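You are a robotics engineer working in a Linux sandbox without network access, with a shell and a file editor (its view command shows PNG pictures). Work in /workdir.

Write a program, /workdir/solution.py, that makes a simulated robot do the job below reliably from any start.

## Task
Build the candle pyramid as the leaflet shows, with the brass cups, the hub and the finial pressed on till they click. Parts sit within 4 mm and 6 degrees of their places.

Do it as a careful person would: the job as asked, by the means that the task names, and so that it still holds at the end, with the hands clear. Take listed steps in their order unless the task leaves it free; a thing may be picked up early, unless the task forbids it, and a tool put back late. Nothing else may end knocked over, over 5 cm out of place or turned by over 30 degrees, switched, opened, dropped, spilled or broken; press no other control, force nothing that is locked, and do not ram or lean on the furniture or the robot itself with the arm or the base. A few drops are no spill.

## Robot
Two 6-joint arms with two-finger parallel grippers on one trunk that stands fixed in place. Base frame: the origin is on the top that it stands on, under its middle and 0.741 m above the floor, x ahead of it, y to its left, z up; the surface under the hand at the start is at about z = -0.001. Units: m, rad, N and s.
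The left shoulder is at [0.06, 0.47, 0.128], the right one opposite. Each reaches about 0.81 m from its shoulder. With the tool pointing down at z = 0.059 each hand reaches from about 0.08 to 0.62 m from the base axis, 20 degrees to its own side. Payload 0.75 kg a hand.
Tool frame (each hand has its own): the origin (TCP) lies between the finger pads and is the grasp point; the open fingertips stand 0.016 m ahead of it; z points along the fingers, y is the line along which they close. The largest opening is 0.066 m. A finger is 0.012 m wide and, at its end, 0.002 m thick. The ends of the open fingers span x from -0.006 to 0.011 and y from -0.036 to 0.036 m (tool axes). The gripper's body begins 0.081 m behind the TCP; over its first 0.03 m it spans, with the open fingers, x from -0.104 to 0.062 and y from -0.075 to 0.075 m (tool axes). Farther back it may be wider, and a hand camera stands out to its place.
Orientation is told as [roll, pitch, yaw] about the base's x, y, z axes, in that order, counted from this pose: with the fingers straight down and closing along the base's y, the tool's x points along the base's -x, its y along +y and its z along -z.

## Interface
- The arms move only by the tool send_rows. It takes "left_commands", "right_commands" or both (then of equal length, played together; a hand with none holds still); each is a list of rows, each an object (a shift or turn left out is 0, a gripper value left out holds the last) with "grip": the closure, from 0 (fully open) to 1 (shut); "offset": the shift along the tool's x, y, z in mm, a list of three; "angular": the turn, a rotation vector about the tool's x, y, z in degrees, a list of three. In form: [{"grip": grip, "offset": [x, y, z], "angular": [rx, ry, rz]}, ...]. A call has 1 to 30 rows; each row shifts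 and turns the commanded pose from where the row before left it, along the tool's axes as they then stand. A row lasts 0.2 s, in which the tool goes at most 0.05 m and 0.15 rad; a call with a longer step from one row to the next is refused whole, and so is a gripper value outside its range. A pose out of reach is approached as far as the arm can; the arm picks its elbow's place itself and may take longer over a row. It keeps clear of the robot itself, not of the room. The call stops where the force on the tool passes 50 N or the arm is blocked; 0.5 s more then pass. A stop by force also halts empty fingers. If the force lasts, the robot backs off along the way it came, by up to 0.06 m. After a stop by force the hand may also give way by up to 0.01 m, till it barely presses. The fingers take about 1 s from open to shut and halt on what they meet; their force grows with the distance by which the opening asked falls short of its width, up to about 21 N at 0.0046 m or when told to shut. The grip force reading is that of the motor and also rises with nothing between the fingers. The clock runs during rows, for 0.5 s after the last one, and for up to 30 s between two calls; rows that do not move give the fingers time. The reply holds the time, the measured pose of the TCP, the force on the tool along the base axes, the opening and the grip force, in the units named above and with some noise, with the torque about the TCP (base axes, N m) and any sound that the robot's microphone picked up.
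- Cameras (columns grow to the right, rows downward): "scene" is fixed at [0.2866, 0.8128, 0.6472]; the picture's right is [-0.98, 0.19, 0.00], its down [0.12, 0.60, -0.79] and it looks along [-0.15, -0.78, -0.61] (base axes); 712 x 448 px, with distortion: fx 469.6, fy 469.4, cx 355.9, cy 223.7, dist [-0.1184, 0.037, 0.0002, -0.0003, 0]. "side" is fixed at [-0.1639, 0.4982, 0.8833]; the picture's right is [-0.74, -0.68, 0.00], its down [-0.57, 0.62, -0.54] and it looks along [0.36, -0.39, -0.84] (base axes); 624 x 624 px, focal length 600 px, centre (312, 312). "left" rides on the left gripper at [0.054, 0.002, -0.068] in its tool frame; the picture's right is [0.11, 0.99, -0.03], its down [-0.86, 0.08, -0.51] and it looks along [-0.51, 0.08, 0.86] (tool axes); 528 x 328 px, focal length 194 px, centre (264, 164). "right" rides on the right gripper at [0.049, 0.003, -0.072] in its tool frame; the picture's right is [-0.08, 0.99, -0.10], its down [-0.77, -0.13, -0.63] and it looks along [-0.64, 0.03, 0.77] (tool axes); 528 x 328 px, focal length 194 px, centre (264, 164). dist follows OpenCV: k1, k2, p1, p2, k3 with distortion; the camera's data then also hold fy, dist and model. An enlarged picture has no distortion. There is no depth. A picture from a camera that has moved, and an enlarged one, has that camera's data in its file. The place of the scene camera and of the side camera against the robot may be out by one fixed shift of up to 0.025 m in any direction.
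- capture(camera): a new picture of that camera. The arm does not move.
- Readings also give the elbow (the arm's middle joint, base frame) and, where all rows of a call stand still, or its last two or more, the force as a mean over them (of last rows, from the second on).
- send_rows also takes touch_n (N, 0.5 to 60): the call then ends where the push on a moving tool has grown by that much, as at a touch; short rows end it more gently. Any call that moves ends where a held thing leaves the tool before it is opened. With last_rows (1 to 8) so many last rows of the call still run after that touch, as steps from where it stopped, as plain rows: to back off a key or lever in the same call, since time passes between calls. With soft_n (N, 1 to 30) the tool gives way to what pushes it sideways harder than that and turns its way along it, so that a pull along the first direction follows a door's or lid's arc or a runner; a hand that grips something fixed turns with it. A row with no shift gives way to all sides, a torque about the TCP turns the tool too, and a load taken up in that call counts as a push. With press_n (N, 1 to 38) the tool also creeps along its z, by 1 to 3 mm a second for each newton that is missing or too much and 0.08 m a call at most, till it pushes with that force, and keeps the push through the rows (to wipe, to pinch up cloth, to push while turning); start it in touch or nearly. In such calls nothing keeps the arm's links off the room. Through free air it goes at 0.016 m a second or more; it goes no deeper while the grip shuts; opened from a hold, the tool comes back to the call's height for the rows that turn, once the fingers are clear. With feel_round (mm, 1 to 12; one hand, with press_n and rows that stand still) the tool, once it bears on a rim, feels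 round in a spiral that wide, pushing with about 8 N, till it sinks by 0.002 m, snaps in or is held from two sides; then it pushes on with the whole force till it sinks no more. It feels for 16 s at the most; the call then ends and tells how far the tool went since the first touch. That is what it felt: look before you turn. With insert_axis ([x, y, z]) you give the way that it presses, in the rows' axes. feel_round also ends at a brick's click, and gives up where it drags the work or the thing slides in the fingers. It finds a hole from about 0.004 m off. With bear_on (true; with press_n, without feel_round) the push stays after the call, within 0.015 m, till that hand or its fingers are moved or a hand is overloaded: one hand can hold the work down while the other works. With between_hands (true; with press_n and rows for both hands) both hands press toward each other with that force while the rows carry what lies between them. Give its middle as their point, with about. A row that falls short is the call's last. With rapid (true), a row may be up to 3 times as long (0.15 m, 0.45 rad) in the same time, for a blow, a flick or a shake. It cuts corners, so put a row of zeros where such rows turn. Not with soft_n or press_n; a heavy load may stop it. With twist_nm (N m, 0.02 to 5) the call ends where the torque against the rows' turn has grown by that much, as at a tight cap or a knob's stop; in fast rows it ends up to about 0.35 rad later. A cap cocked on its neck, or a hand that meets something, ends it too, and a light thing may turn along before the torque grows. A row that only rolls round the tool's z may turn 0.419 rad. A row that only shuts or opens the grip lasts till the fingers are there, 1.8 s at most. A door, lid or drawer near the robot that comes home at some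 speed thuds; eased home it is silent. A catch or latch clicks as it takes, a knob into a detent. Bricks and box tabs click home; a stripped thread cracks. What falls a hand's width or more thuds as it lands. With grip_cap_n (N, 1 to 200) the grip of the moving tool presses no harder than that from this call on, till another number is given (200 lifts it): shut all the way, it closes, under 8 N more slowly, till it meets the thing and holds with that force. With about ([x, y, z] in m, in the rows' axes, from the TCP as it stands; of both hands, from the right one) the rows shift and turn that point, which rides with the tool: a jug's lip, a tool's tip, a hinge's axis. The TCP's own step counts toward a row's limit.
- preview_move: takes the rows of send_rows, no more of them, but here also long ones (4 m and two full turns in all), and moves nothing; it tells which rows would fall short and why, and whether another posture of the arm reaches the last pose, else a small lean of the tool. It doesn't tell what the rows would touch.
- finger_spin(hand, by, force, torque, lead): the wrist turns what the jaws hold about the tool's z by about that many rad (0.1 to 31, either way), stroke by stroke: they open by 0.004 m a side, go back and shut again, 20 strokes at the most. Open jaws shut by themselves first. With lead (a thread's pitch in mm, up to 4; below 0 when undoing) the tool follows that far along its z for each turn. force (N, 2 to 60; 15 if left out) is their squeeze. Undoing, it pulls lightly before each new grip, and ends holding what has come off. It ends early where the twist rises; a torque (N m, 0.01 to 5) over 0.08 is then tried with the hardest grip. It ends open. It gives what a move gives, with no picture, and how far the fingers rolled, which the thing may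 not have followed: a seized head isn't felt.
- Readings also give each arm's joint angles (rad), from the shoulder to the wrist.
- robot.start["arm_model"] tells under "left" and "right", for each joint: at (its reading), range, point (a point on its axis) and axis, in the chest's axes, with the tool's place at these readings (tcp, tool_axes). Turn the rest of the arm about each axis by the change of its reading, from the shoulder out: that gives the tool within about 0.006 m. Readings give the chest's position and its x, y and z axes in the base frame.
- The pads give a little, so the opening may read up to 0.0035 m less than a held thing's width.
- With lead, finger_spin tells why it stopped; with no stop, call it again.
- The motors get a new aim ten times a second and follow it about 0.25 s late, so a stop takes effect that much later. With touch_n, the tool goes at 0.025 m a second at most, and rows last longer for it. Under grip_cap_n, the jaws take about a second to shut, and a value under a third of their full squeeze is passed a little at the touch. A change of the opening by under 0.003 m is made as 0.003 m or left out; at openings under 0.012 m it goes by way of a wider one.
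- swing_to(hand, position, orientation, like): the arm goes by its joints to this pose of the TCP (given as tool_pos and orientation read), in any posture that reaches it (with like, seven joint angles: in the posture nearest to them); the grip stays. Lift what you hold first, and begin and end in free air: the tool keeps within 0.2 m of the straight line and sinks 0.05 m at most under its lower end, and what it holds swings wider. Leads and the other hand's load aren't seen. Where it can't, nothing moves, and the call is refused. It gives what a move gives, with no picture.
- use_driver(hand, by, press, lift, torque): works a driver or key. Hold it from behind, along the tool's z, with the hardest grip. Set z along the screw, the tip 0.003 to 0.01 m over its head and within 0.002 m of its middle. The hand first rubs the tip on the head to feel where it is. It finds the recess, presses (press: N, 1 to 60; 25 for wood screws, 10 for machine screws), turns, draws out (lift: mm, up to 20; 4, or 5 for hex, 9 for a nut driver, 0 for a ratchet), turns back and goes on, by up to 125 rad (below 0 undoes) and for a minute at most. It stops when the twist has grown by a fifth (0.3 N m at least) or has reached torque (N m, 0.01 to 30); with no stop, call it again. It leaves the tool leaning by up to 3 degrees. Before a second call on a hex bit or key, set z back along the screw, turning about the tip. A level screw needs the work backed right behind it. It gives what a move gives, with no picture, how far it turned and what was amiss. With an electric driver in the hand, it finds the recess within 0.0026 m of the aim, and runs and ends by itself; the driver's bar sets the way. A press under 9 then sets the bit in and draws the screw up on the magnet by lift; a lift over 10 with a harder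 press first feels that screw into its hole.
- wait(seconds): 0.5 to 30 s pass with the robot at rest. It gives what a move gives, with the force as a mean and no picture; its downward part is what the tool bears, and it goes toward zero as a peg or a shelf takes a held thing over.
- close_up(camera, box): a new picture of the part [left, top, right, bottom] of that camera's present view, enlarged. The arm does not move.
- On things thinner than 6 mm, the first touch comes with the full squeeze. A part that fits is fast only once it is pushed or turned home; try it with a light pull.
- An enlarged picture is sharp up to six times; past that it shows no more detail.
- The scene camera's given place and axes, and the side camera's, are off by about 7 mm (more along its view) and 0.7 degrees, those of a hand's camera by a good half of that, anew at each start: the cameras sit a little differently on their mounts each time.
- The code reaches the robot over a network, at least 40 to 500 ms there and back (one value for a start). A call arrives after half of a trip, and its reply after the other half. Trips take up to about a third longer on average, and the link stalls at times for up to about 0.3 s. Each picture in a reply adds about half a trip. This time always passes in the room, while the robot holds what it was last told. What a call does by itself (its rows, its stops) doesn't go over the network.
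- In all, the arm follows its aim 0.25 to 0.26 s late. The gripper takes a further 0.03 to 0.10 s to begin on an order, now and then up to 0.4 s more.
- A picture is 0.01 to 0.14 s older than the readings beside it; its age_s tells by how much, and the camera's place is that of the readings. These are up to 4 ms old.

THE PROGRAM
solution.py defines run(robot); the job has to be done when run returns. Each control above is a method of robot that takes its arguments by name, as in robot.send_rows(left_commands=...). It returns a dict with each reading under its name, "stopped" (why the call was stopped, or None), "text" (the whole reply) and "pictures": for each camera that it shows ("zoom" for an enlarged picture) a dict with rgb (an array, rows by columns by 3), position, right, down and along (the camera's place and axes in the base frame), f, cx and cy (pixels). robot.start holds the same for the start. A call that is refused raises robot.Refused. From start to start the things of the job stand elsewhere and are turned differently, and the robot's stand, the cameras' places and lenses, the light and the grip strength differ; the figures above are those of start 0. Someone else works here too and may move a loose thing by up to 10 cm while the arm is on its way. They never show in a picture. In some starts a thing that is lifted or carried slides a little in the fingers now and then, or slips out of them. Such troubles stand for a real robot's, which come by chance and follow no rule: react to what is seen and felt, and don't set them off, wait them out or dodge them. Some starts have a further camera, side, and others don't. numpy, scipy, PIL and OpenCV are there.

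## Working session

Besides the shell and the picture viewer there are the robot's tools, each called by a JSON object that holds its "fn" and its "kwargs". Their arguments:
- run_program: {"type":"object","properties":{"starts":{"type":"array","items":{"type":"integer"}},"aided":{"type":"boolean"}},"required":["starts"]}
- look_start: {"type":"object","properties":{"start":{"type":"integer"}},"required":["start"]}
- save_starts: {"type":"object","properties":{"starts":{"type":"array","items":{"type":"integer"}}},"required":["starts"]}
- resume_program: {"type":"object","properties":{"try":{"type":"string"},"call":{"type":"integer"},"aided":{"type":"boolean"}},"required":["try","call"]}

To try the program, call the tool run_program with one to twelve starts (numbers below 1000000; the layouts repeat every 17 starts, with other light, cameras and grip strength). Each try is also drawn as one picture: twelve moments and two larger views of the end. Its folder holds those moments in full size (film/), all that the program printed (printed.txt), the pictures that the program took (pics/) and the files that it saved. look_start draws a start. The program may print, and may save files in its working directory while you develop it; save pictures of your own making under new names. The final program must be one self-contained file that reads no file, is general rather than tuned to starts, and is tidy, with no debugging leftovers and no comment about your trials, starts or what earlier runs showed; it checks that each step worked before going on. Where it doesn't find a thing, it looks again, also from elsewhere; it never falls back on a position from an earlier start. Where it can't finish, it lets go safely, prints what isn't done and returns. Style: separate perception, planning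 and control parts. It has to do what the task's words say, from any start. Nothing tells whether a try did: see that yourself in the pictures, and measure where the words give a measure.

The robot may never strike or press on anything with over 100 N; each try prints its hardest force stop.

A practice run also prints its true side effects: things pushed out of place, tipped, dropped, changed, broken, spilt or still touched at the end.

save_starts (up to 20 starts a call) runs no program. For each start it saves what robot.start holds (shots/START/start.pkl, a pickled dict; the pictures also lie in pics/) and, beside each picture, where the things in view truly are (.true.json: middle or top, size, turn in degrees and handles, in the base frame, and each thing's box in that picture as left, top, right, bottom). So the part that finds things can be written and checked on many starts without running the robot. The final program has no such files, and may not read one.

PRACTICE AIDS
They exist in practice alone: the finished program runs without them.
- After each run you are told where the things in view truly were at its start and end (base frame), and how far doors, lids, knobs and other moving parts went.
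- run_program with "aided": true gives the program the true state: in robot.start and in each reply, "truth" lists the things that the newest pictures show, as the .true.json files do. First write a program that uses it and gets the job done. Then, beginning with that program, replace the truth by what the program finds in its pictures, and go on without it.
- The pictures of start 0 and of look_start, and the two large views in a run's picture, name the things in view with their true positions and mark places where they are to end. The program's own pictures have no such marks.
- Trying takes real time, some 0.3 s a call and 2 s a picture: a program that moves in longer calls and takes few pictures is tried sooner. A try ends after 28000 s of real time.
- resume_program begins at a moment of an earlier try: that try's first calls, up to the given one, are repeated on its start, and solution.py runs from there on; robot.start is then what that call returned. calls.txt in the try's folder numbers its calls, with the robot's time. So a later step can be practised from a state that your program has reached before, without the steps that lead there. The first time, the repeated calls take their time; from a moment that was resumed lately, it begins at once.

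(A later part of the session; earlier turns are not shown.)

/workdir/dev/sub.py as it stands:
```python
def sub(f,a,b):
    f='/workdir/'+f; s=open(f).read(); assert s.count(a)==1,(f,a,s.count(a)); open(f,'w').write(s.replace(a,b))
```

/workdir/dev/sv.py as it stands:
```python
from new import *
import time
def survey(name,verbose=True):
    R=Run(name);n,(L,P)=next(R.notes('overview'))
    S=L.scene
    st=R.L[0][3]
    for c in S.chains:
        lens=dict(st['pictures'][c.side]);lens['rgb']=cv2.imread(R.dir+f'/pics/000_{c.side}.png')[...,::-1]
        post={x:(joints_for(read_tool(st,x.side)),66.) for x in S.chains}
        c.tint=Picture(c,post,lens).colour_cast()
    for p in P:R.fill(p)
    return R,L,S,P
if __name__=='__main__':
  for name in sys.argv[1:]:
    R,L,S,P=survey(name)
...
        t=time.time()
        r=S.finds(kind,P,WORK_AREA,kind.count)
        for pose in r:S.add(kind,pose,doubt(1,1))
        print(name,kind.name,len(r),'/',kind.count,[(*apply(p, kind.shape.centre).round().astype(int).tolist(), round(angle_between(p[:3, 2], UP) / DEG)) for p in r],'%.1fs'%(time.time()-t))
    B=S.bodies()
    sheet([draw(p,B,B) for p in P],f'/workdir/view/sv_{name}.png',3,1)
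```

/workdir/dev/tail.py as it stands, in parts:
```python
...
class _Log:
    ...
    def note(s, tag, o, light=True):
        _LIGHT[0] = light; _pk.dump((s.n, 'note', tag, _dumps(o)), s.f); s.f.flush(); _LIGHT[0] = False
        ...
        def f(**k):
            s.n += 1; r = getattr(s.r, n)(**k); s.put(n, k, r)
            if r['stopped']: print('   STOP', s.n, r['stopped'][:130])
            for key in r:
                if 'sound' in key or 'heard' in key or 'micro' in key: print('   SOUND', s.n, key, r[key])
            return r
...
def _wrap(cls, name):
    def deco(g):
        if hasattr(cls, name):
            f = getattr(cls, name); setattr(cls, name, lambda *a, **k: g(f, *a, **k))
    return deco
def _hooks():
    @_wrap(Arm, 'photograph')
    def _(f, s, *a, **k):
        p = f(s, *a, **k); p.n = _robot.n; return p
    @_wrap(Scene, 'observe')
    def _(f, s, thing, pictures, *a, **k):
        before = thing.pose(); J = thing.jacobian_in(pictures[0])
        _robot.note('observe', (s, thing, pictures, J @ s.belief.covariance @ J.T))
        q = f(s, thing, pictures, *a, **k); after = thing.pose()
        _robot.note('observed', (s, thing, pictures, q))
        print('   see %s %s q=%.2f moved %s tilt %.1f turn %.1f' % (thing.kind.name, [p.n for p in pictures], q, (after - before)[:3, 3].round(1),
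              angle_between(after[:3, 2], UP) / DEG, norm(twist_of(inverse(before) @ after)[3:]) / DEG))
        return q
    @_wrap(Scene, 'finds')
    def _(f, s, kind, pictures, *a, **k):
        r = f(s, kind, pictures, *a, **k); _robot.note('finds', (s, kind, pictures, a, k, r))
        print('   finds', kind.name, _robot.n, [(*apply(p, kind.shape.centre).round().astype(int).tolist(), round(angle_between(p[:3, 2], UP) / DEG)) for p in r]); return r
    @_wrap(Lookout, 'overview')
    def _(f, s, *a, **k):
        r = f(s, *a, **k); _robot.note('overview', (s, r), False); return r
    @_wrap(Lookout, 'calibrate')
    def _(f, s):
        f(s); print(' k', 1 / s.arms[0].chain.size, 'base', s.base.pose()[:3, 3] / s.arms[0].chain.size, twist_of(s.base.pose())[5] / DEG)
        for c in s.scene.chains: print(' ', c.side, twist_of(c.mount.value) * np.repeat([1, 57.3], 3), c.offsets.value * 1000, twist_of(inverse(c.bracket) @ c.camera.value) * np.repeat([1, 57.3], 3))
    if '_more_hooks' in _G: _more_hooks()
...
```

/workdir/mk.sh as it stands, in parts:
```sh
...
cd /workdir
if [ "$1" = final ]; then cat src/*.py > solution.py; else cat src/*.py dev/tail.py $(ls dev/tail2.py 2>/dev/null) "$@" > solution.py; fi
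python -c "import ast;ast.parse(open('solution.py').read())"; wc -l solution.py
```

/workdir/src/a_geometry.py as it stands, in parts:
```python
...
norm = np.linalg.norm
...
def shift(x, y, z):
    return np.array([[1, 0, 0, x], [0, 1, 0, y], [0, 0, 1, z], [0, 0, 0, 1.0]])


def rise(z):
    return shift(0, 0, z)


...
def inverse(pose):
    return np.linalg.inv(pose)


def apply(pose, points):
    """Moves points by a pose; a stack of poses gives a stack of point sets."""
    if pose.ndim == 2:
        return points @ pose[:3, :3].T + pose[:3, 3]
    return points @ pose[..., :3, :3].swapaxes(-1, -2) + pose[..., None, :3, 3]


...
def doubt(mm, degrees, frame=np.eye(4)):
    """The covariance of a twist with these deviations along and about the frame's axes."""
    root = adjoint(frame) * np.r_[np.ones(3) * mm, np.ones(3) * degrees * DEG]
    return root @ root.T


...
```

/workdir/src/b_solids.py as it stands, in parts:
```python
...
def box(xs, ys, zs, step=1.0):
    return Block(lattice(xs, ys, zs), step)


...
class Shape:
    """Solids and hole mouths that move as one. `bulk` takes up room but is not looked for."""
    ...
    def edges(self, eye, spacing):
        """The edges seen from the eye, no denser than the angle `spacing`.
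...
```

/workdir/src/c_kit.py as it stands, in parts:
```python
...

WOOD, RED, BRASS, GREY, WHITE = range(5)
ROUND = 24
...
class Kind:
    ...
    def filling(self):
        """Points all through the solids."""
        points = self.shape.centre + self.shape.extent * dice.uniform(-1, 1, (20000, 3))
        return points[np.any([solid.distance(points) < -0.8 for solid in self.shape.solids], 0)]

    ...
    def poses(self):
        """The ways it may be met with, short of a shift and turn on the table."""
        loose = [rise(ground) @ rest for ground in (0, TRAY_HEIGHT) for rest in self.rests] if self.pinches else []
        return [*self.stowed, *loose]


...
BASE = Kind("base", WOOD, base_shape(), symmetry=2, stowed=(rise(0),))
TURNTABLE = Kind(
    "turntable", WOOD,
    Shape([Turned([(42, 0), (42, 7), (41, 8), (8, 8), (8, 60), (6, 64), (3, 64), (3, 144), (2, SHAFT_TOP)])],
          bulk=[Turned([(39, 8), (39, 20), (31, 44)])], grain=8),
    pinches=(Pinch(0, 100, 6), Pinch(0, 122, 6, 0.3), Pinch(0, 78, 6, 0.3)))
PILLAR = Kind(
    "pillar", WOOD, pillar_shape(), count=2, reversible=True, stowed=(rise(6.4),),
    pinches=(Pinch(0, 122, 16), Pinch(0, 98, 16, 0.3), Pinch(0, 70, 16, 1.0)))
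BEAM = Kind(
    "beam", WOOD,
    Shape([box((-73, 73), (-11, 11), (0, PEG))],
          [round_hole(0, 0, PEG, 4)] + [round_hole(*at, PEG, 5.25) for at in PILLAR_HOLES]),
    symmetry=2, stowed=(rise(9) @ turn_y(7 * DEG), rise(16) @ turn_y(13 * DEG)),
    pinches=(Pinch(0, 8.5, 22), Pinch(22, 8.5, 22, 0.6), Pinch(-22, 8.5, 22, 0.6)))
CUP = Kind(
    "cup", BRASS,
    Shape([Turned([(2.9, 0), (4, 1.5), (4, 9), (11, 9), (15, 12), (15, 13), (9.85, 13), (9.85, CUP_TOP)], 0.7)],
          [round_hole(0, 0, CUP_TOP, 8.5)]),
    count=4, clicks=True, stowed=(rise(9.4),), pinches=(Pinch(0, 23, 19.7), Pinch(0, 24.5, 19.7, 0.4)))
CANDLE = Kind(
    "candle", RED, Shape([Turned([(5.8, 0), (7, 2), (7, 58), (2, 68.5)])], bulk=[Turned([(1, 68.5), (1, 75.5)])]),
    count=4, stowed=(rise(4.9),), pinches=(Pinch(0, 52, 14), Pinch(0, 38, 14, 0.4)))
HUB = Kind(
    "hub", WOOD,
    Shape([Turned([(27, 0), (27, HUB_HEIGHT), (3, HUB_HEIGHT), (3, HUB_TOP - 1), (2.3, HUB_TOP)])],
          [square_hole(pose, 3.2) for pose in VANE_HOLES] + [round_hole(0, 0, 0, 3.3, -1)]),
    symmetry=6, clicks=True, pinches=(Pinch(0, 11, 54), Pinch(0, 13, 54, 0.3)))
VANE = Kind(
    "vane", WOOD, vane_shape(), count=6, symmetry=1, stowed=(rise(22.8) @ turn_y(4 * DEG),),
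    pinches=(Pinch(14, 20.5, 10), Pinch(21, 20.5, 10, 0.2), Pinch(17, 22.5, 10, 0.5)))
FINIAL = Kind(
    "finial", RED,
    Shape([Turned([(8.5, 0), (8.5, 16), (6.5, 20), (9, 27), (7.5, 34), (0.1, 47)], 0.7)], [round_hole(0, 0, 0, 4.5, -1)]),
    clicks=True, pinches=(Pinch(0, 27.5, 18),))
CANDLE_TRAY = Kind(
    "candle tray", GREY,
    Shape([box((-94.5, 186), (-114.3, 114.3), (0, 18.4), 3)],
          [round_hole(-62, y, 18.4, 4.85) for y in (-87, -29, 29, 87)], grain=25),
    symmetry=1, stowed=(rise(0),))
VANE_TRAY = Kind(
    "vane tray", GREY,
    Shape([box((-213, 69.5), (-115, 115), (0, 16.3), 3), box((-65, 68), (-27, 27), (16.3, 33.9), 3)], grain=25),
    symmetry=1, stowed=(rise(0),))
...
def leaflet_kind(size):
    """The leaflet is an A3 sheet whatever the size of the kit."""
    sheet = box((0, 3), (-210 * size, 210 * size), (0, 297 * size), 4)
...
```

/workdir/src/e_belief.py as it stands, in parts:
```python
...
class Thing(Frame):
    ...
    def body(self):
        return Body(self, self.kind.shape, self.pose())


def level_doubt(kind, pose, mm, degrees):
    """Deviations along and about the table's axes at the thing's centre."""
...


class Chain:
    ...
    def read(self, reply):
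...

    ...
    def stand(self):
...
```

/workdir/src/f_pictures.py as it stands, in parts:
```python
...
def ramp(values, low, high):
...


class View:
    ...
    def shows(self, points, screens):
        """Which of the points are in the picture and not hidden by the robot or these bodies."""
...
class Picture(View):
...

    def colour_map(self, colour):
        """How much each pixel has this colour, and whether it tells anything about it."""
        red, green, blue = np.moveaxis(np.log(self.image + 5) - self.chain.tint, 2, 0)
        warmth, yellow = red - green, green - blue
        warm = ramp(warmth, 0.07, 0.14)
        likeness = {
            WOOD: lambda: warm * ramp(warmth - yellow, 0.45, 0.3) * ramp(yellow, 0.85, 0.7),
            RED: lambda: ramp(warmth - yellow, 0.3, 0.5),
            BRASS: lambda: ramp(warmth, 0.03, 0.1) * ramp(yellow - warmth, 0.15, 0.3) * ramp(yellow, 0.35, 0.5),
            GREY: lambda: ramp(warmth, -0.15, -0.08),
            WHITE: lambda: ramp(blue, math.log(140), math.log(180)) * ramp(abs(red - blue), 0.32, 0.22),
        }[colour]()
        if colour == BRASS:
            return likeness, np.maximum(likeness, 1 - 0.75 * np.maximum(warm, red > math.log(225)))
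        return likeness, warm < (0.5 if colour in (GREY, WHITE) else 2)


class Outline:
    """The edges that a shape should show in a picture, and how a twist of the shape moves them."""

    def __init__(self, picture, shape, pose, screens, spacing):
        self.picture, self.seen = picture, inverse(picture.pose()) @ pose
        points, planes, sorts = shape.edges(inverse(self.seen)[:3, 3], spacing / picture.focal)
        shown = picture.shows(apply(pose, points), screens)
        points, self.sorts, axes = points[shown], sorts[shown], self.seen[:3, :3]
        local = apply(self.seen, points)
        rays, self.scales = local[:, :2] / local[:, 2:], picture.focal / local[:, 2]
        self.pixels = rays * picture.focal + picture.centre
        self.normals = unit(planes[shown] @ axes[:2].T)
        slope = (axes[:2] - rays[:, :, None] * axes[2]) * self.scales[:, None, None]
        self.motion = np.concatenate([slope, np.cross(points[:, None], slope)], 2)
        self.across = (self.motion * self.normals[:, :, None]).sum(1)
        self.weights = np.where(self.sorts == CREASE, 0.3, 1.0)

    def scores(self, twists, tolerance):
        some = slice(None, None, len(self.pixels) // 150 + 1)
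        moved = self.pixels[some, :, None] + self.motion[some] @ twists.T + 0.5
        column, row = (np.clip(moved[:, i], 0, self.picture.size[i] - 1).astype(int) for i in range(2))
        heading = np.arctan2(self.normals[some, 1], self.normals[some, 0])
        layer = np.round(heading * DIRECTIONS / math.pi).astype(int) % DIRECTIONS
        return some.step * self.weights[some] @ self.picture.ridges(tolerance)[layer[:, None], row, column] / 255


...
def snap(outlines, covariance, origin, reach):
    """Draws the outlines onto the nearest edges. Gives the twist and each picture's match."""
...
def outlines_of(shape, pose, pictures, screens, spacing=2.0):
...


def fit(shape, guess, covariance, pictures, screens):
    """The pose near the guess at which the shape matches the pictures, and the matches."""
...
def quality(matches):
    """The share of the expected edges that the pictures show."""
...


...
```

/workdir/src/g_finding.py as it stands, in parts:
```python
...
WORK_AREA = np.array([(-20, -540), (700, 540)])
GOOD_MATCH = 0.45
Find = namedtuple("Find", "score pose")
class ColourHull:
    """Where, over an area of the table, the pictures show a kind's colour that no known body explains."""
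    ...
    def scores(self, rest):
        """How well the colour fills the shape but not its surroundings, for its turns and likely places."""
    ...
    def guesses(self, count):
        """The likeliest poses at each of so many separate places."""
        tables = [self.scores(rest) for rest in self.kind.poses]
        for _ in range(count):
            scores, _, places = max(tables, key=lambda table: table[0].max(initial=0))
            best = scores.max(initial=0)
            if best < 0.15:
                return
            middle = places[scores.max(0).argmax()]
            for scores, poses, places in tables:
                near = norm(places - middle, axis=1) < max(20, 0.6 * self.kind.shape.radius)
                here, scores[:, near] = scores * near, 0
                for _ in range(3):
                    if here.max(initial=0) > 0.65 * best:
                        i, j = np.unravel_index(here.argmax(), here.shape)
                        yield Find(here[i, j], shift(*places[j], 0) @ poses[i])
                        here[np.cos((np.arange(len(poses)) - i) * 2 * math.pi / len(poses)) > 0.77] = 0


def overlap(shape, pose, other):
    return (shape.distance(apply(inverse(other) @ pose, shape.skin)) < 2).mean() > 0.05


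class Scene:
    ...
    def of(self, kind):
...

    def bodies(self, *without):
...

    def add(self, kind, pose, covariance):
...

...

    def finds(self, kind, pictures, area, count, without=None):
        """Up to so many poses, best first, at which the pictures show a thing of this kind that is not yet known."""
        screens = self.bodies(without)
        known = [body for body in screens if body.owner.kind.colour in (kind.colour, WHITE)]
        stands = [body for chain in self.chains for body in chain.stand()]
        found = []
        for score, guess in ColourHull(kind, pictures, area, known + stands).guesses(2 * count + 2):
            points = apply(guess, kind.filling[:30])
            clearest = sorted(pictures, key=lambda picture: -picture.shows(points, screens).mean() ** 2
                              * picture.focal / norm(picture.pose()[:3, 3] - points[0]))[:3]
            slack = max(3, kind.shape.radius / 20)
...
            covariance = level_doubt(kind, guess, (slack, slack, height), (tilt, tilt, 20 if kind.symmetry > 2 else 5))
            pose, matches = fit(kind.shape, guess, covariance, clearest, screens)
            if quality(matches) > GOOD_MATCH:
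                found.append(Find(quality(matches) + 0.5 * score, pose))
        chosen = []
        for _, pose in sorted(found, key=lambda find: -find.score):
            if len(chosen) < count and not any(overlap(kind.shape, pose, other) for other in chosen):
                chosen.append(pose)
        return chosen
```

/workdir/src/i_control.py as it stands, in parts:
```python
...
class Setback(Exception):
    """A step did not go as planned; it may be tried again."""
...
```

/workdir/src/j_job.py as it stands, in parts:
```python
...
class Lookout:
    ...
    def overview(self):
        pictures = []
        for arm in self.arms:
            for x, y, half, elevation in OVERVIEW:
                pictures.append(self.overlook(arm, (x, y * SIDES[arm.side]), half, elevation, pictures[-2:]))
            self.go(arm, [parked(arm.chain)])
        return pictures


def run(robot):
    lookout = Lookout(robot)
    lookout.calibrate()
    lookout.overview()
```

View /workdir/view/a.png

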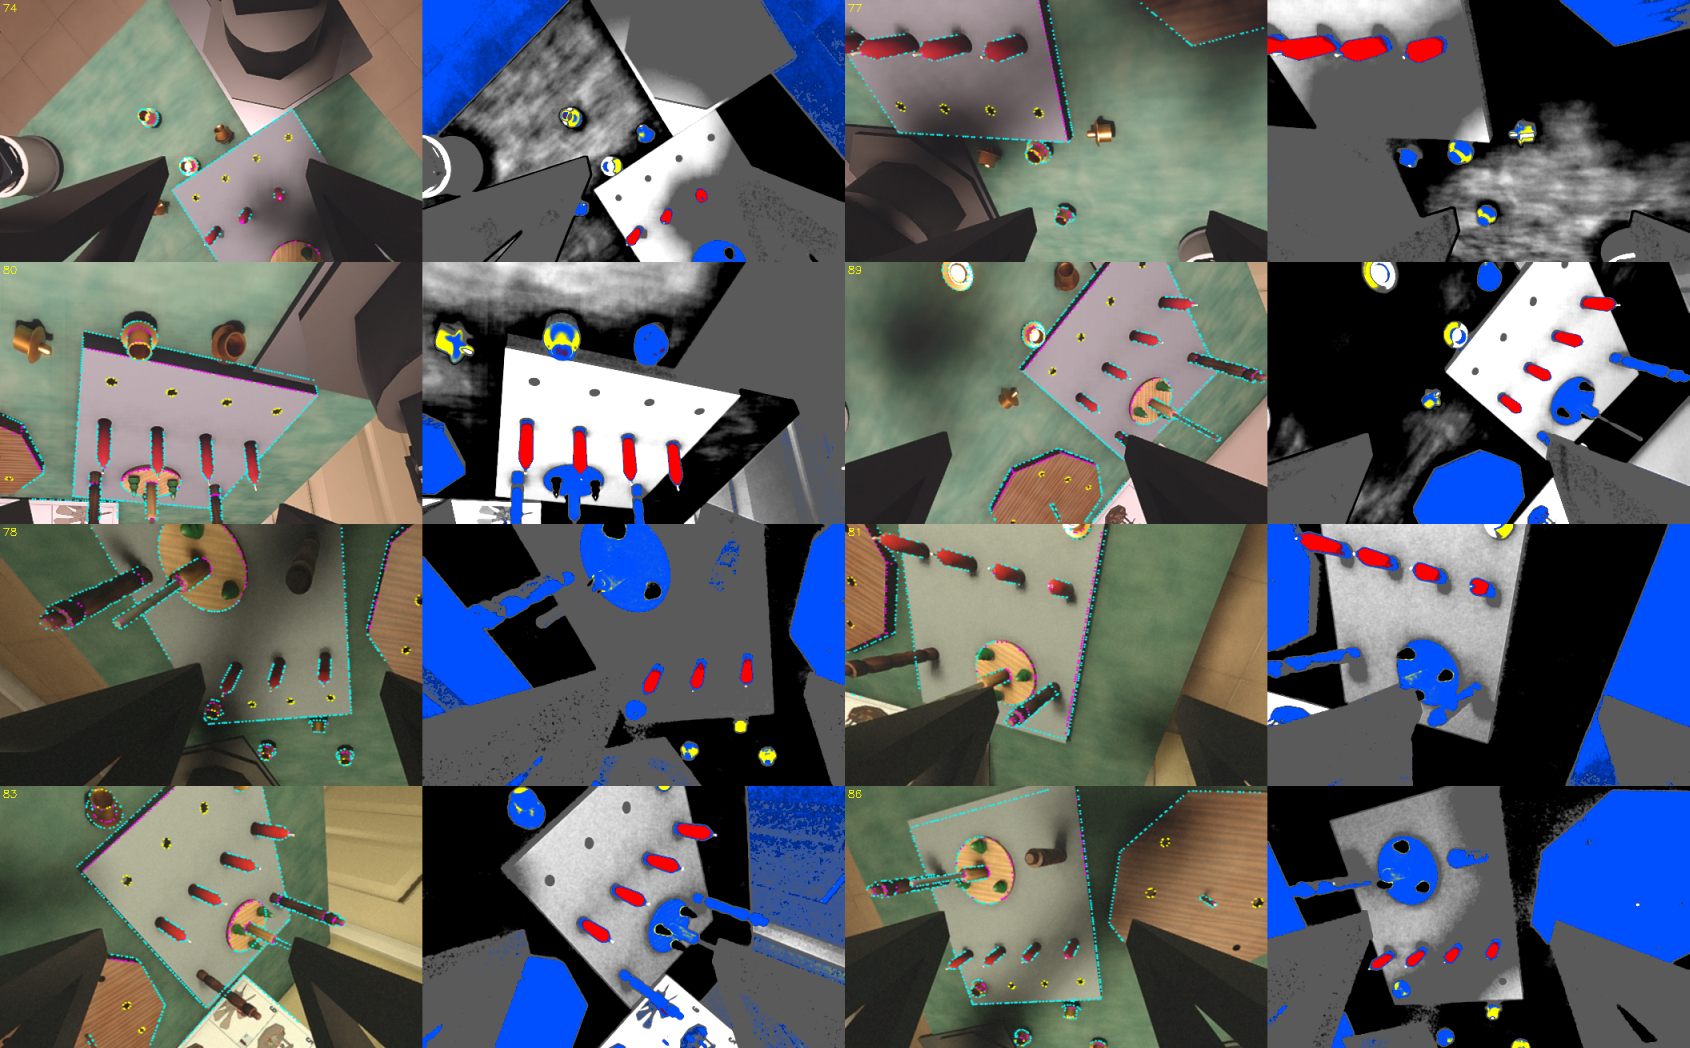

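```bash
cd /workdir/dev && python - <<'E'
from sub import sub
s=open('../src/f_pictures.py').read()
a=s.index('    def colour_map(self, colour):');b=s.index('class Outline:')
s=s[:a]+'''    def colour_map(self, colour):
        """How much each pixel has this colour, and how much it tells about it."""
        red, green, blue = np.moveaxis(np.log(self.image + 5) - self.chain.tint, 2, 0)
        warm, reddish = ramp(red - green, 0.05, 0.12), ramp(red - 2 * green + blue, 0.3, 0.5)
        glare = ramp(self.image[..., 0], 225, 245)
        if colour == WARM:
            return warm * (1 - reddish), np.maximum(warm, 1 - 0.9 * glare)
        if colour == RED:
            return reddish, np.maximum(reddish, 1 - 0.9 * glare)
        pale = ramp(red - green, -0.12, -0.06)
        return pale * ramp(blue, math.log(160), math.log(200)) if colour == WHITE else pale, 1 - warm


'''+s[b:]
open('../src/f_pictures.py','w').write(s)
s=open('../src/c_kit.py').read()
s=s.replace('WOOD, RED, BRASS, GREY, WHITE = range(5)','WARM, RED, GREY, WHITE = range(4)').replace('WOOD','WARM').replace('BRASS','WARM')
open('../src/c_kit.py','w').write(s)
E
cat > t.py <<'E'
from sv import *
for name in ('013_start22','013_start23','013_start24'):
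    R,L,S,P=survey(name)
    for kind in (leaflet_kind(S.chains[0].size),CANDLE_TRAY,VANE_TRAY,TURNTABLE,VANE,HUB,BEAM,PILLAR,CANDLE,FINIAL,CUP):
        for pose in S.finds(kind,P,WORK_AREA,kind.count):S.add(kind,pose,doubt(1,1))
    print(name,1/S.chains[0].size)
    for tray,kinds in ((CANDLE_TRAY,(PILLAR,CANDLE,CUP,TURNTABLE)),(VANE_TRAY,(VANE,HUB))):
        T=S.of(tray)[0].pose()
        for k in kinds: print(k.name,[(*(inverse(T)@t.pose())[:3,3].round(1).tolist(),round(math.degrees(math.atan2(*(inverse(T)@t.pose())[1::-1,0])))) for t in S.of(k)])
    t=S.of(CANDLE_TRAY)[0];o=[]
    for x1 in range(176,204,2):
        sh=Shape([box((x1-3, x1), (-114.3, 114.3), (17.4, 18.4), 3)]);sh.solids[0].edges=sh.solids[0].edges[(sh.solids[0].edges[:,0]>x1-.01)&(sh.solids[0].edges[:,2]>18.3)]
        O=outlines_of(sh,t.pose(),P,S.bodies(t));o.append((x1,round(quality(snap(O,doubt(.01,.01),np.zeros(6),2.5)[1]),2)))
    print([(a,float(b)) for a,b in o])
E
python t.py
```

```text
013_start22 1.0563154887680668
pillar [(115.3, 87.2, 4.9, -2), (115.1, -86.9, 6.2, -2)]
candle [(0.2, -86.4, 4.6, -2), (-0.3, -27.5, 4.3, -2), (0.5, 28.9, 4.0, -2), (0.5, 87.1, 3.6, -2)]
cup [(-149.3, 15.9, -0.2, -2), (-215.1, -65.0, 1.0, -2), (-109.8, -62.1, 0.9, -2), (-262.7, 46.2, -0.7, -2)]
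turntable [(88.1, 28.4, 17.3, -2)]
vane [(52.3, -17.5, 23.5, -90), (-53.1, -18.0, 22.0, -90), (0.8, 18.2, 22.7, 90), (0.3, -17.9, 22.4, -90), (53.5, 18.1, 23.3, 90), (-52.4, 18.0, 23.8, 90)]
hub [(-115.6, -48.2, 15.8, -30)]
[(176, 0.0), (178, 0.0), (180, 0.01), (182, 0.01), (184, 0.01), (186, 0.02), (188, 0.03), (190, 0.07), (192, 0.33), (194, 0.78), (196, 0.55), (198, 0.33), (200, 0.25), (202, 0.23)]
013_start23 1.0132089183911095
pillar [(115.0, 87.4, 3.8, -1), (115.1, -87.1, 4.7, -1)]
candle [(0.1, -86.4, 4.0, -1), (0.4, 29.7, 4.3, -1), (3.2, 89.1, 4.4, -1), (0.2, -28.4, 4.1, -1)]
cup [(-111.2, -70.1, 1.2, -1), (-213.4, -82.2, 2.5, -1), (-112.8, 2.8, 2.6, 166), (-83.4, -139.4, 18.3, 91)]
turntable [(114.1, -9.6, 15.7, -1)]
vane [(-53.0, -18.0, 22.4, -90), (1.0, 17.7, 22.4, 90), (-52.5, 17.6, 23.0, 90), (53.8, -17.8, 22.5, -90), (53.0, 17.4, 22.8, 90), (0.6, -17.8, 22.8, -90)]
hub [(-144.2, -9.1, 16.5, -20)]
[(176, 0.01), (178, 0.02), (180, 0.01), (182, 0.03), (184, 0.1), (186, 0.2), (188, 0.23), (190, 0.25), (192, 0.29), (194, 0.68), (196, 0.19), (198, 0.09), (200, 0.17), (202, 0.11)]
013_start24 0.9956002839015283
pillar [(115.0, 88.9, 3.3, 11), (115.8, -85.3, 2.1, 11)]
candle [(0.1, -27.7, 2.8, 11), (-0.3, -85.8, 2.8, 11), (-0.2, 30.8, 3.5, 11), (-0.3, 88.7, 3.7, 11)]
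cup [(-61.6, 88.4, 8.5, 11), (-171.1, 35.9, 3.5, 11), (-194.8, -99.5, 2.3, 11), (-106.0, -63.5, 1.9, 172)]
turntable [(114.2, 21.2, 14.4, 11)]
vane [(-53.0, -17.8, 22.6, -90), (52.4, -17.6, 22.8, -90), (53.5, 17.7, 21.9, 90), (-0.4, -17.8, 22.4, -90), (0.2, 17.7, 22.2, 90), (-52.6, 17.5, 22.6, 90)]
hub [(-149.3, -46.7, 17.1, -1)]
[(176, 0.02), (178, 0.02), (180, 0.03), (182, 0.03), (184, 0.04), (186, 0.17), (188, 0.33), (190, 0.31), (192, 0.26), (194, 0.58), (196, 0.25), (198, 0.3), (200, 0.11), (202, 0.07)]
```

```bash
cd /workdir/dev && python - <<'E'
from sub import sub
sub('src/c_kit.py','(-94.5, 186)','(-94.5, 194)')
sub('src/c_kit.py','stowed=(rise(6.4),)','stowed=(rise(5.5),)')
sub('src/g_finding.py','''            middle = places[scores.max(0).argmax()]
''','''            middle, found = places[scores.max(0).argmax()], []
''')
sub('src/g_finding.py','''                        yield Find(here[i, j], shift(*places[j], 0) @ poses[i])
                        here[np.cos((np.arange(len(poses)) - i) * 2 * math.pi / len(poses)) > 0.77] = 0
''','''                        found.append(Find(here[i, j], shift(*places[j], 0) @ poses[i]))
                        here[np.cos((np.arange(len(poses)) - i) * 2 * math.pi / len(poses)) > 0.77] = 0
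            yield sorted(found, key=lambda find: -find.score)[:12]
''')
s=open('../src/g_finding.py').read()
a=s.index('    def finds(self')
s=s[:a]+'''    def finds(self, kind, pictures, area, count, without=None):
        """Up to so many poses, best first, at which the pictures show a thing of this kind that is not yet known."""
        screens = self.bodies(without)
        known = [body for body in screens if body.owner.kind.colour in (kind.colour, WHITE)]
        known += [body for chain in self.chains for body in chain.stand()]
        found = [max((refined(kind, guess, pictures, screens) for guess in guesses), key=lambda find: find.score)
                 for guesses in ColourHull(kind, pictures, area, known).guesses(count + 3)]
        chosen = []
        for score, pose in sorted(found, key=lambda find: -find.score):
            if score > 0 and not any(overlap(kind.shape, pose, other) for other in chosen):
                chosen.append(pose)
        return chosen[:count]
'''
s=s.replace('''def overlap(''','''def refined(kind, guess, pictures, screens):
    """The guess fitted to the edges in its clearest pictures; the score is 0 if they don't bear it out."""
    points = apply(guess.pose, kind.filling[:30])
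    clearest = sorted(pictures, key=lambda picture: -picture.shows(points, screens).mean() ** 2
                      * picture.focal / norm(picture.pose()[:3, 3] - points[0]))[:3]
    slack = max(3, kind.shape.radius / 20)
    height, tilt = (20, 4) if kind is BASE else (3, 5) if kind.pinches else (0.5, 0.5)
    covariance = level_doubt(kind, guess.pose, (slack, slack, height), (tilt, tilt, 20 if kind.symmetry > 2 else 5))
    pose, matches = fit(kind.shape, guess.pose, covariance, clearest, screens)
    return Find((quality(matches) + 0.5 * guess.score) * (quality(matches) > GOOD_MATCH), pose)


def overlap(''')
open('../src/g_finding.py','w').write(s)
sub('src/j_job.py','''        return pictures

''','''        return pictures

    def survey(self):
        """Finds all things; those that are easiest to tell come first, so that they explain their pixels."""
        kinds = (leaflet_kind(self.scene.chains[0].size), CANDLE_TRAY, VANE_TRAY,
                 TURNTABLE, VANE, HUB, BEAM, PILLAR, CANDLE, FINIAL, CUP)
        for _ in range(3):
            pictures = self.overview()
            for kind in kinds:
                if missing := kind.count - len(self.scene.of(kind)):
                    for pose in self.scene.finds(kind, pictures, WORK_AREA, missing):
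                        self.scene.add(kind, pose, level_doubt(kind, pose, 2, 3))
            if all(len(self.scene.of(kind)) == kind.count for kind in kinds):
                self.scene.surveyed = True
                return
        raise Setback("not all parts are to be seen")

''')
sub('src/j_job.py','    lookout.overview()\n','    lookout.survey()\n')
sub('dev/tail.py','''    @_wrap(Lookout, 'calibrate')''','''    @_wrap(Lookout, 'survey')
    def _(f, s):
        f(s); _robot.note('survey', s, False)
    @_wrap(Lookout, 'calibrate')''')
E
python sv.py 013_start23 | cut -c1-200; cd ..; ./mk.sh
```

```text
013_start23 leaflet 1 / 1 [(456, 21, 130, 30)] 0.9s
013_start23 candle tray 1 / 1 [(311, 322, 8, 0)] 1.2s
013_start23 vane tray 1 / 1 [(389, -190, 17, 0)] 1.0s
013_start23 turntable 1 / 1 [(375, 313, 89, 0)] 1.6s
013_start23 vane 5 / 6 [(422, -246, 36, 4), (393, -125, 36, 3), (525, -222, 36, 4), (474, -234, 35, 2), (445, -113, 35, 3)] 6.7s
013_start23 hub 1 / 1 [(321, -216, 34, 0)] 3.3s
013_start23 beam 1 / 1 [(211, -202, 15, 14)] 3.4s
013_start23 pillar 2 / 2 [(375, 410, 74, 0), (378, 236, 74, 0)] 1.4s
013_start23 candle 4 / 4 [(261, 408, 40, 0), (261, 350, 41, 0), (263, 234, 41, 0), (262, 292, 41, 0)] 1.3s
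013_start23 finial 1 / 1 [(190, -295, 8, 87)] 1.0s
013_start23 cup 4 / 4 [(151, 248, 12, 1), (50, 234, 12, 1), (139, 323, 10, 45), (181, 166, 12, 108)] 4.2s
1608 solution.py
```

{"fn": "run_program", "kwargs": {"starts": [17,18,19,20,21,25]}}

```text
start 17: the program ran to its end; ended at 396 s after 114 calls; force stops 0; side effects: none; picture: runs/014_start17/film.png
truly, at the start (base frame, m): pyramid base middle [0.394, 0.059, 0.03], turned 122.0 degrees; turntable middle [0.38, 0.367, 0.087], turned 88.0 degrees; turned pillar middle [0.408, 0.422, 0.072], turned -36.0 degrees; turned pillar middle [0.417, 0.254, 0.072], turned 3.0 degrees; cross beam middle [0.207, -0.161, 0.005], turned 85.0 degrees; slim red candle middle [0.297, 0.416, 0.04], turned 99.0 degrees; slim red candle middle [0.3, 0.36, 0.04], turned 123.0 degrees; slim red candle middle [0.303, 0.304, 0.04], turned -135.0 degrees; slim red candle middle [0.306, 0.248, 0.04], turned -129.0 degrees; wooden vane middle [0.394, -0.13, 0.035], turned 91.0 degrees; wooden vane middle [0.397, -0.25, 0.035], turned -89.0 degrees; wooden vane middle [0.445, -0.129, 0.035], turned 91.0 degrees; wooden vane middle [0.448, -0.248, 0.035], turned -89.0 degrees; wooden vane middle [0.497, -0.128, 0.035], turned 91.0 degrees; wooden vane middle [0.499, -0.247, 0.035], turned -89.0 degrees; brass candle cup middle [0.237, 0.413, 0.021], turned -44.0 degrees
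truly, at the end (base frame, m): pyramid base middle [0.394, 0.059, 0.03], turned 122.0 degrees; turntable middle [0.38, 0.367, 0.087], turned 88.0 degrees; turned pillar middle [0.408, 0.422, 0.072], turned -36.0 degrees; turned pillar middle [0.417, 0.254, 0.072], turned 3.0 degrees; cross beam middle [0.207, -0.161, 0.005], turned 85.0 degrees; slim red candle middle [0.297, 0.416, 0.04], turned 99.0 degrees; slim red candle middle [0.3, 0.36, 0.04], turned 123.0 degrees; slim red candle middle [0.303, 0.304, 0.04], turned -135.0 degrees; slim red candle middle [0.306, 0.248, 0.04], turned -129.0 degrees; wooden vane middle [0.394, -0.13, 0.035], turned 91.0 degrees; wooden vane middle [0.397, -0.25, 0.035], turned -89.0 degrees; wooden vane middle [0.445, -0.129, 0.035], turned 91.0 degrees; wooden vane middle [0.448, -0.248, 0.035], turned -89.0 degrees; wooden vane middle [0.497, -0.128, 0.035], turned 91.0 degrees; wooden vane middle [0.499, -0.247, 0.035], turned -89.0 degrees; brass candle cup middle [0.237, 0.413, 0.021], turned -44.0 degrees
calls 114 cpu 37

start 18: the program ran to its end; ended at 383 s after 109 calls; force stops 0; side effects: none; picture: runs/014_start18/film.png
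truly, at the start (base frame, m): pyramid base middle [0.333, 0.013, 0.031], turned -97.0 degrees; turntable middle [0.411, 0.293, 0.093], turned -86.0 degrees; turned pillar middle [0.418, 0.362, 0.077], turned -173.0 degrees; turned pillar middle [0.41, 0.179, 0.077], turned -74.0 degrees; cross beam middle [0.136, -0.143, 0.004], turned -92.0 degrees; slim red candle middle [0.297, 0.367, 0.042], turned -148.0 degrees; slim red candle middle [0.295, 0.306, 0.042], turned -78.0 degrees; slim red candle middle [0.292, 0.245, 0.042], turned 99.0 degrees; slim red candle middle [0.289, 0.184, 0.042], turned 149.0 degrees; wooden vane middle [0.337, -0.186, 0.036], turned 88.0 degrees; wooden vane middle [0.331, -0.316, 0.036], turned -92.0 degrees; wooden vane middle [0.392, -0.189, 0.036], turned 88.0 degrees; wooden vane middle [0.387, -0.319, 0.036], turned -92.0 degrees; wooden vane middle [0.448, -0.191, 0.036], turned 88.0 degrees; wooden vane middle [0.443, -0.321, 0.036], turned -92.0 degrees; brass candle cup middle [0.232, 0.37, 0.021], turned 97.0 degrees
truly, at the end (base frame, m): pyramid base middle [0.333, 0.013, 0.031], turned -97.0 degrees; turntable middle [0.411, 0.293, 0.093], turned -86.0 degrees; turned pillar middle [0.418, 0.362, 0.077], turned -173.0 degrees; turned pillar middle [0.41, 0.179, 0.077], turned -74.0 degrees; cross beam middle [0.136, -0.143, 0.004], turned -92.0 degrees; slim red candle middle [0.297, 0.367, 0.042], turned -148.0 degrees; slim red candle middle [0.295, 0.306, 0.042], turned -78.0 degrees; slim red candle middle [0.292, 0.245, 0.042], turned 99.0 degrees; slim red candle middle [0.289, 0.184, 0.042], turned 149.0 degrees; wooden vane middle [0.337, -0.186, 0.036], turned 88.0 degrees; wooden vane middle [0.331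, -0.316, 0.036], turned -92.0 degrees; wooden vane middle [0.392, -0.189, 0.036], turned 88.0 degrees; wooden vane middle [0.387, -0.319, 0.036], turned -92.0 degrees; wooden vane middle [0.448, -0.191, 0.036], turned 88.0 degrees; wooden vane middle [0.443, -0.321, 0.036], turned -92.0 degrees; brass candle cup middle [0.232, 0.37, 0.021], turned 97.0 degrees
calls 109 cpu 40

start 19: the program ran to its end; ended at 378 s after 111 calls; force stops 0; side effects: none; picture: runs/014_start19/film.png
truly, at the start (base frame, m): pyramid base middle [0.288, 0.028, 0.026], turned -100.0 degrees; turntable middle [0.388, 0.305, 0.088], turned 179.0 degrees; turned pillar middle [0.402, 0.383, 0.072], turned -119.0 degrees; turned pillar middle [0.383, 0.199, 0.072], turned 38.0 degrees; cross beam middle [0.09, -0.233, 0.01], turned 151.0 degrees; slim red candle middle [0.28, 0.396, 0.037], turned -75.0 degrees; slim red candle middle [0.273, 0.334, 0.037], turned -120.0 degrees; slim red candle middle [0.267, 0.273, 0.037], turned -109.0 degrees; slim red candle middle [0.26, 0.211, 0.037], turned 69.0 degrees; wooden vane middle [0.3, -0.187, 0.031], turned 93.0 degrees; wooden vane middle [0.307, -0.319, 0.031], turned -87.0 degrees; wooden vane middle [0.357, -0.184, 0.031], turned 93.0 degrees; wooden vane middle [0.363, -0.316, 0.031], turned -87.0 degrees; wooden vane middle [0.413, -0.182, 0.031], turned 93.0 degrees; wooden vane middle [0.42, -0.314, 0.031], turned -87.0 degrees; brass candle cup middle [0.025, 0.223, 0.006], turned -87.0 degrees
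truly, at the end (base frame, m): pyramid base middle [0.288, 0.028, 0.026], turned -100.0 degrees; turntable middle [0.388, 0.305, 0.088], turned 179.0 degrees; turned pillar middle [0.402, 0.383, 0.072], turned -119.0 degrees; turned pillar middle [0.383, 0.199, 0.072], turned 38.0 degrees; cross beam middle [0.09, -0.233, 0.01], turned 151.0 degrees; slim red candle middle [0.28, 0.396, 0.037], turned -75.0 degrees; slim red candle middle [0.273, 0.334, 0.037], turned -120.0 degrees; slim red candle middle [0.267, 0.273, 0.037], turned -109.0 degrees; slim red candle middle [0.26, 0.211, 0.037], turned 69.0 degrees; wooden vane middle [0.3, -0.187, 0.031], turned 93.0 degrees; wooden vane middle [0.307, -0.319, 0.031], turned -87.0 degrees; wooden vane middle [0.357, -0.184, 0.031], turned 93.0 degrees; wooden vane middle [0.363, -0.316, 0.031], turned -87.0 degrees; wooden vane middle [0.413, -0.182, 0.031], turned 93.0 degrees; wooden vane middle [0.42, -0.314, 0.031], turned -87.0 degrees; brass candle cup middle [0.025, 0.223, 0.006], turned -87.0 degrees
calls 111 cpu 39

start 20: the program ran to its end; ended at 627 s after 183 calls; force stops 0; side effects: none; picture: runs/014_start20/film.png
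truly, at the start (base frame, m): pyramid base middle [0.268, 0.0, 0.025], turned -93.0 degrees; turntable middle [0.372, 0.277, 0.081], turned -170.0 degrees; turned pillar middle [0.418, 0.339, 0.067], turned -45.0 degrees; turned pillar middle [0.413, 0.172, 0.067], turned 48.0 degrees; cross beam middle [0.041, -0.133, 0.0], turned -174.0 degrees; slim red candle middle [0.307, 0.342, 0.035], turned 63.0 degrees; slim red candle middle [0.306, 0.287, 0.035], turned 171.0 degrees; slim red candle middle [0.304, 0.231, 0.035], turned 23.0 degrees; slim red candle middle [0.302, 0.175, 0.035], turned 122.0 degrees; wooden vane middle [0.271, -0.22, 0.03], turned 80.0 degrees; wooden vane middle [0.249, -0.337, 0.03], turned -100.0 degrees; wooden vane middle [0.321, -0.229, 0.03], turned 80.0 degrees; wooden vane middle [0.299, -0.346, 0.03], turned -100.0 degrees; wooden vane middle [0.371, -0.238, 0.03], turned 80.0 degrees; wooden vane middle [0.349, -0.355, 0.03], turned -100.0 degrees; brass candle cup middle [0.248, 0.344, 0.016], turned 152.0 degrees
truly, at the end (base frame, m): pyramid base middle [0.268, 0.0, 0.025], turned -93.0 degrees; turntable middle [0.372, 0.277, 0.081], turned -170.0 degrees; turned pillar middle [0.418, 0.339, 0.067], turned -45.0 degrees; turned pillar middle [0.413, 0.172, 0.067], turned 48.0 degrees; cross beam middle [0.041, -0.133, 0.0], turned -174.0 degrees; slim red candle middle [0.307, 0.342, 0.035], turned 63.0 degrees; slim red candle middle [0.306, 0.287, 0.035], turned 171.0 degrees; slim red candle middle [0.304, 0.231, 0.035], turned 23.0 degrees; slim red candle middle [0.302, 0.175, 0.035], turned 122.0 degrees; wooden vane middle [0.271, -0.22, 0.03], turned 80.0 degrees; wooden vane middle [0.249, -0.337, 0.03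], turned -100.0 degrees; wooden vane middle [0.321, -0.229, 0.03], turned 80.0 degrees; wooden vane middle [0.299, -0.346, 0.03], turned -100.0 degrees; wooden vane middle [0.371, -0.238, 0.03], turned 80.0 degrees; wooden vane middle [0.349, -0.355, 0.03], turned -100.0 degrees; brass candle cup middle [0.248, 0.344, 0.016], turned 152.0 degrees
calls 183 cpu 56

start 21: the program ran to its end; ended at 543 s after 150 calls; force stops 0; side effects: none; picture: runs/014_start21/film.png
truly, at the start (base frame, m): pyramid base middle [0.371, 0.094, 0.026], turned -70.0 degrees; turntable middle [0.458, 0.352, 0.08], turned 89.0 degrees; turned pillar middle [0.48, 0.413, 0.067], turned -82.0 degrees; turned pillar middle [0.455, 0.254, 0.067], turned 119.0 degrees; cross beam middle [0.174, -0.102, 0.002], turned 103.0 degrees; slim red candle middle [0.375, 0.429, 0.036], turned 71.0 degrees; slim red candle middle [0.367, 0.376, 0.036], turned -155.0 degrees; slim red candle middle [0.358, 0.323, 0.036], turned -148.0 degrees; slim red candle middle [0.35, 0.27, 0.036], turned -100.0 degrees; wooden vane middle [0.351, -0.122, 0.031], turned 89.0 degrees; wooden vane middle [0.35, -0.237, 0.031], turned -91.0 degrees; wooden vane middle [0.4, -0.123, 0.031], turned 89.0 degrees; wooden vane middle [0.398, -0.238, 0.031], turned -91.0 degrees; wooden vane middle [0.449, -0.124, 0.031], turned 89.0 degrees; wooden vane middle [0.447, -0.238, 0.031], turned -91.0 degrees; brass candle cup middle [0.082, 0.343, 0.009], turned -35.0 degrees
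truly, at the end (base frame, m): pyramid base middle [0.371, 0.094, 0.026], turned -70.0 degrees; turntable middle [0.458, 0.352, 0.08], turned 89.0 degrees; turned pillar middle [0.48, 0.413, 0.067], turned -82.0 degrees; turned pillar middle [0.455, 0.254, 0.067], turned 119.0 degrees; cross beam middle [0.174, -0.102, 0.002], turned 103.0 degrees; slim red candle middle [0.375, 0.429, 0.036], turned 71.0 degrees; slim red candle middle [0.367, 0.376, 0.036], turned -155.0 degrees; slim red candle middle [0.358, 0.323, 0.036], turned -148.0 degrees; slim red candle middle [0.35, 0.27, 0.036], turned -100.0 degrees; wooden vane middle [0.351, -0.122, 0.031], turned 89.0 degrees; wooden vane middle [0.35, -0.237, 0.031], turned -91.0 degrees; wooden vane middle [0.4, -0.123, 0.031], turned 89.0 degrees; wooden vane middle [0.398, -0.238, 0.031], turned -91.0 degrees; wooden vane middle [0.449, -0.124, 0.031], turned 89.0 degrees; wooden vane middle [0.447, -0.238, 0.031], turned -91.0 degrees; brass candle cup middle [0.082, 0.343, 0.009], turned -35.0 degrees
calls 150 cpu 39

start 25: the program ran to its end; ended at 348 s after 106 calls; force stops 0; side effects: none; picture: runs/014_start25/film.png
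truly, at the start (base frame, m): pyramid base middle [0.356, -0.033, 0.023], turned -91.0 degrees; turntable middle [0.469, 0.241, 0.08], turned 163.0 degrees; turned pillar middle [0.442, 0.343, 0.066], turned 0.0 degrees; turned pillar middle [0.436, 0.171, 0.066], turned -139.0 degrees; cross beam middle [0.087, -0.199, 0.006], turned -27.0 degrees; slim red candle middle [0.328, 0.347, 0.033], turned -105.0 degrees; slim red candle middle [0.326, 0.29, 0.033], turned 53.0 degrees; slim red candle middle [0.324, 0.232, 0.033], turned -136.0 degrees; slim red candle middle [0.322, 0.175, 0.033], turned 143.0 degrees; wooden vane middle [0.309, -0.22, 0.027], turned 80.0 degrees; wooden vane middle [0.289, -0.341, 0.027], turned -100.0 degrees; wooden vane middle [0.361, -0.229, 0.027], turned 80.0 degrees; wooden vane middle [0.34, -0.349, 0.027], turned -100.0 degrees; wooden vane middle [0.412, -0.237, 0.027], turned 80.0 degrees; wooden vane middle [0.392, -0.358, 0.027], turned -100.0 degrees; brass candle cup middle [0.195, 0.312, 0.004], turned 84.0 degrees
truly, at the end (base frame, m): pyramid base middle [0.356, -0.033, 0.023], turned -91.0 degrees; turntable middle [0.469, 0.241, 0.08], turned 163.0 degrees; turned pillar middle [0.442, 0.343, 0.066], turned 0.0 degrees; turned pillar middle [0.436, 0.171, 0.066], turned -139.0 degrees; cross beam middle [0.087, -0.199, 0.006], turned -27.0 degrees; slim red candle middle [0.328, 0.347, 0.033], turned -105.0 degrees; slim red candle middle [0.326, 0.29, 0.033], turned 53.0 degrees; slim red candle middle [0.324, 0.232, 0.033], turned -136.0 degrees; slim red candle middle [0.322, 0.175, 0.033], turned 143.0 degrees; wooden vane middle [0.309, -0.22, 0.027], turned 80.0 degrees; wooden vane middle [0.289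, -0.341, 0.027], turned -100.0 degrees; wooden vane middle [0.361, -0.229, 0.027], turned 80.0 degrees; wooden vane middle [0.34, -0.349, 0.027], turned -100.0 degrees; wooden vane middle [0.412, -0.237, 0.027], turned 80.0 degrees; wooden vane middle [0.392, -0.358, 0.027], turned -100.0 degrees; brass candle cup middle [0.195, 0.312, 0.004], turned 84.0 degrees
calls 106 cpu 38
```

```bash
cd /workdir; for s in 17 18 19 20 21 25; do echo == $s; grep finds runs/014_start$s/debug.txt | cut -c10-170 | tr '\n' ';'; echo; done
```

```text
== 17
base 6 [(387, 47, 38, 5)];leaflet 114 [(628, 78, 136, 30)];candle tray 114 [(354, 350, 8, 0)];vane tray 114 [(388, -192, 17, 0)];turntable 114 [(385, 384, 89, 0)];vane 114 [(515, -251, 36, 3), (409, -254, 36, 3), (458, -129, 36, 3), (405, -130, 36, 3), (462, -252, 37, 3), (511, -127, 36, 3)];hub 114 [(336, -216, 35, 0)];beam 114 [(212, -164, 5, 2)];pillar 114 [(424, 267, 74, 0), (413, 441, 75, 0)];candle 114 [(299, 433, 42, 0), (309, 260, 41, 0), (303, 377, 42, 2), (306, 317, 41, 1)];finial 114 [(263, -326, 8, 88)];cup 114 [(64, 327, 14, 4), (51, 265, 13, 3), (237, 429, 22, 2), (153, 242, 13, 6)];
== 18
base 7 [(335, 2, 63, 3)];leaflet 109 [(548, -16, 125, 31)];candle tray 109 [(323, 260, 9, 0)];vane tray 109 [(294, -239, 17, 0)];turntable 109 [(385, 279, 89, 0)];vane 109 [(363, -304, 36, 3), (416, -306, 36, 3), (369, -180, 36, 3), (421, -182, 36, 3), (310, -302, 36, 3), (315, -178, 36, 3)];hub 109 [(253, -262, 35, 0)];beam 109 [(124, -137, 4, 180)];pillar 109 [(384, 170, 74, 0), (391, 344, 75, 0)];candle 109 [(274, 291, 41, 1), (276, 349, 42, 0), (272, 233, 42, 0), (269, 175, 41, 0)];finial 109 [(112, -299, 9, 88)];cup 109 [(214, 351, 22, 1), (85, 296, 12, 1), (84, 242, 12, 2), (142, 178, 9, 28)];
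== 19
base 6 [(298, 36, 42, 1)];leaflet 111 [(540, 60, 123, 30)];candle tray 111 [(305, 279, 9, 0)];vane tray 111 [(270, -237, 17, 0)];turntable 111 [(366, 287, 81, 0)];vane 111 [(399, -295, 34, 3), (345, -297, 34, 2), (339, -171, 36, 3), (286, -175, 36, 4), (292, -300, 34, 2), (392, -169, 36, 3)];hub 111 [(209, -293, 34, 0)];beam 111 [(88, -219, 14, 9)];pillar 111 [(361, 186, 75, 0), (379, 359, 76, 0)];candle 111 [(253, 255, 42, 0), (247, 198, 42, 0), (264, 371, 42, 0), (259, 313, 41, 1)];finial 111 [(116, -100, 7, 88)];cup 111 [(159, 223, 31, 0), (27, 208, 13, 0), (31, 301, 13, 1), (98, 220, 13, 1)];
== 20
base 6 [(237, 9, 18, 8)];leaflet 109 [(551, -133, 136, 31)];candle tray 109 [(374, 268, 9, 0)];vane tray 109 [(255, -285, 17, 0)];turntable 109 [(395, 288, 76, 1)];vane 109 [(337, -237, 36, 3), (285, -227, 36, 3), (365, -369, 36, 3), (313, -359, 36, 3), (261, -349, 36, 3), (389, -247, 36, 4)];hub 109 [(184, -308, 35, 0)];beam 109 [(47, -134, 5, 180)];pillar 109 [(436, 178, 75, 0)];candle 109 [(321, 182, 41, 0), (326, 298, 42, 1), (323, 241, 41, 1), (328, 356, 43, 1)];finial 109 [(81, -306, 9, 88)];cup 109 [(182, 245, 13, 1), (117, 222, 12, 3), (70, 341, 12, 2), (452, 361, 6, 101)];pillar 144 [];pillar 183 [(300, 163, 15, 90)];
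== 21
base 7 [(369, 85, 9, 2)];leaflet 108 [(648, 45, 142, 30)];candle tray 108 [(437, 373, 9, 0)];vane tray 108 [(359, -194, 17, 0)];turntable 108 [(492, 383, 89, 0)];vane 108 [(483, -257, 36, 3), (431, -132, 35, 3), (484, -132, 35, 3), (430, -257, 36, 3), (378, -132, 35, 3), (377, -256, 36, 3)];hub 108 [(319, -186, 34, 0)];beam 108 [(186, -111, 5, 1)];pillar 108 [(489, 278, 74, 0), (515, 450, 74, 0)];candle 108 [(384, 352, 42, 0), (393, 409, 40, 1), (401, 466, 42, 3), (376, 294, 46, 2)];finial 108 [(266, -310, 25, 97)];cup 108 [(232, 281, 13, 2), (240, 398, 12, 4), (268, 482, 12, 1)];cup 150 [(84, 371, 13, 3)];
== 25
base 6 [(344, -52, 40, 5)];leaflet 106 [(581, -82, 134, 29)];candle tray 106 [(373, 266, 8, 0)];vane tray 106 [(280, -277, 17, 1)];turntable 106 [(469, 248, 89, 0)];vane 106 [(393, -358, 36, 3), (361, -227, 36, 3), (341, -349, 36, 3), (309, -219, 36, 3), (414, -236, 36, 4), (289, -341, 36, 4)];hub 106 [(228, -262, 35, 0)];beam 106 [(84, -198, 14, 8)];pillar 106 [(435, 178, 74, 0), (441, 351, 75, 0)];candle 106 [(323, 240, 41, 1), (327, 355, 41, 1), (321, 182, 43, 1), (325, 298, 41, 1)];finial 106 [(172, -370, 25, 89)];cup 106 [(125, 186, 13, 3), (259, 184, 22, 1), (73, 292, 13, 1), (191, 319, 11, 107)];
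```

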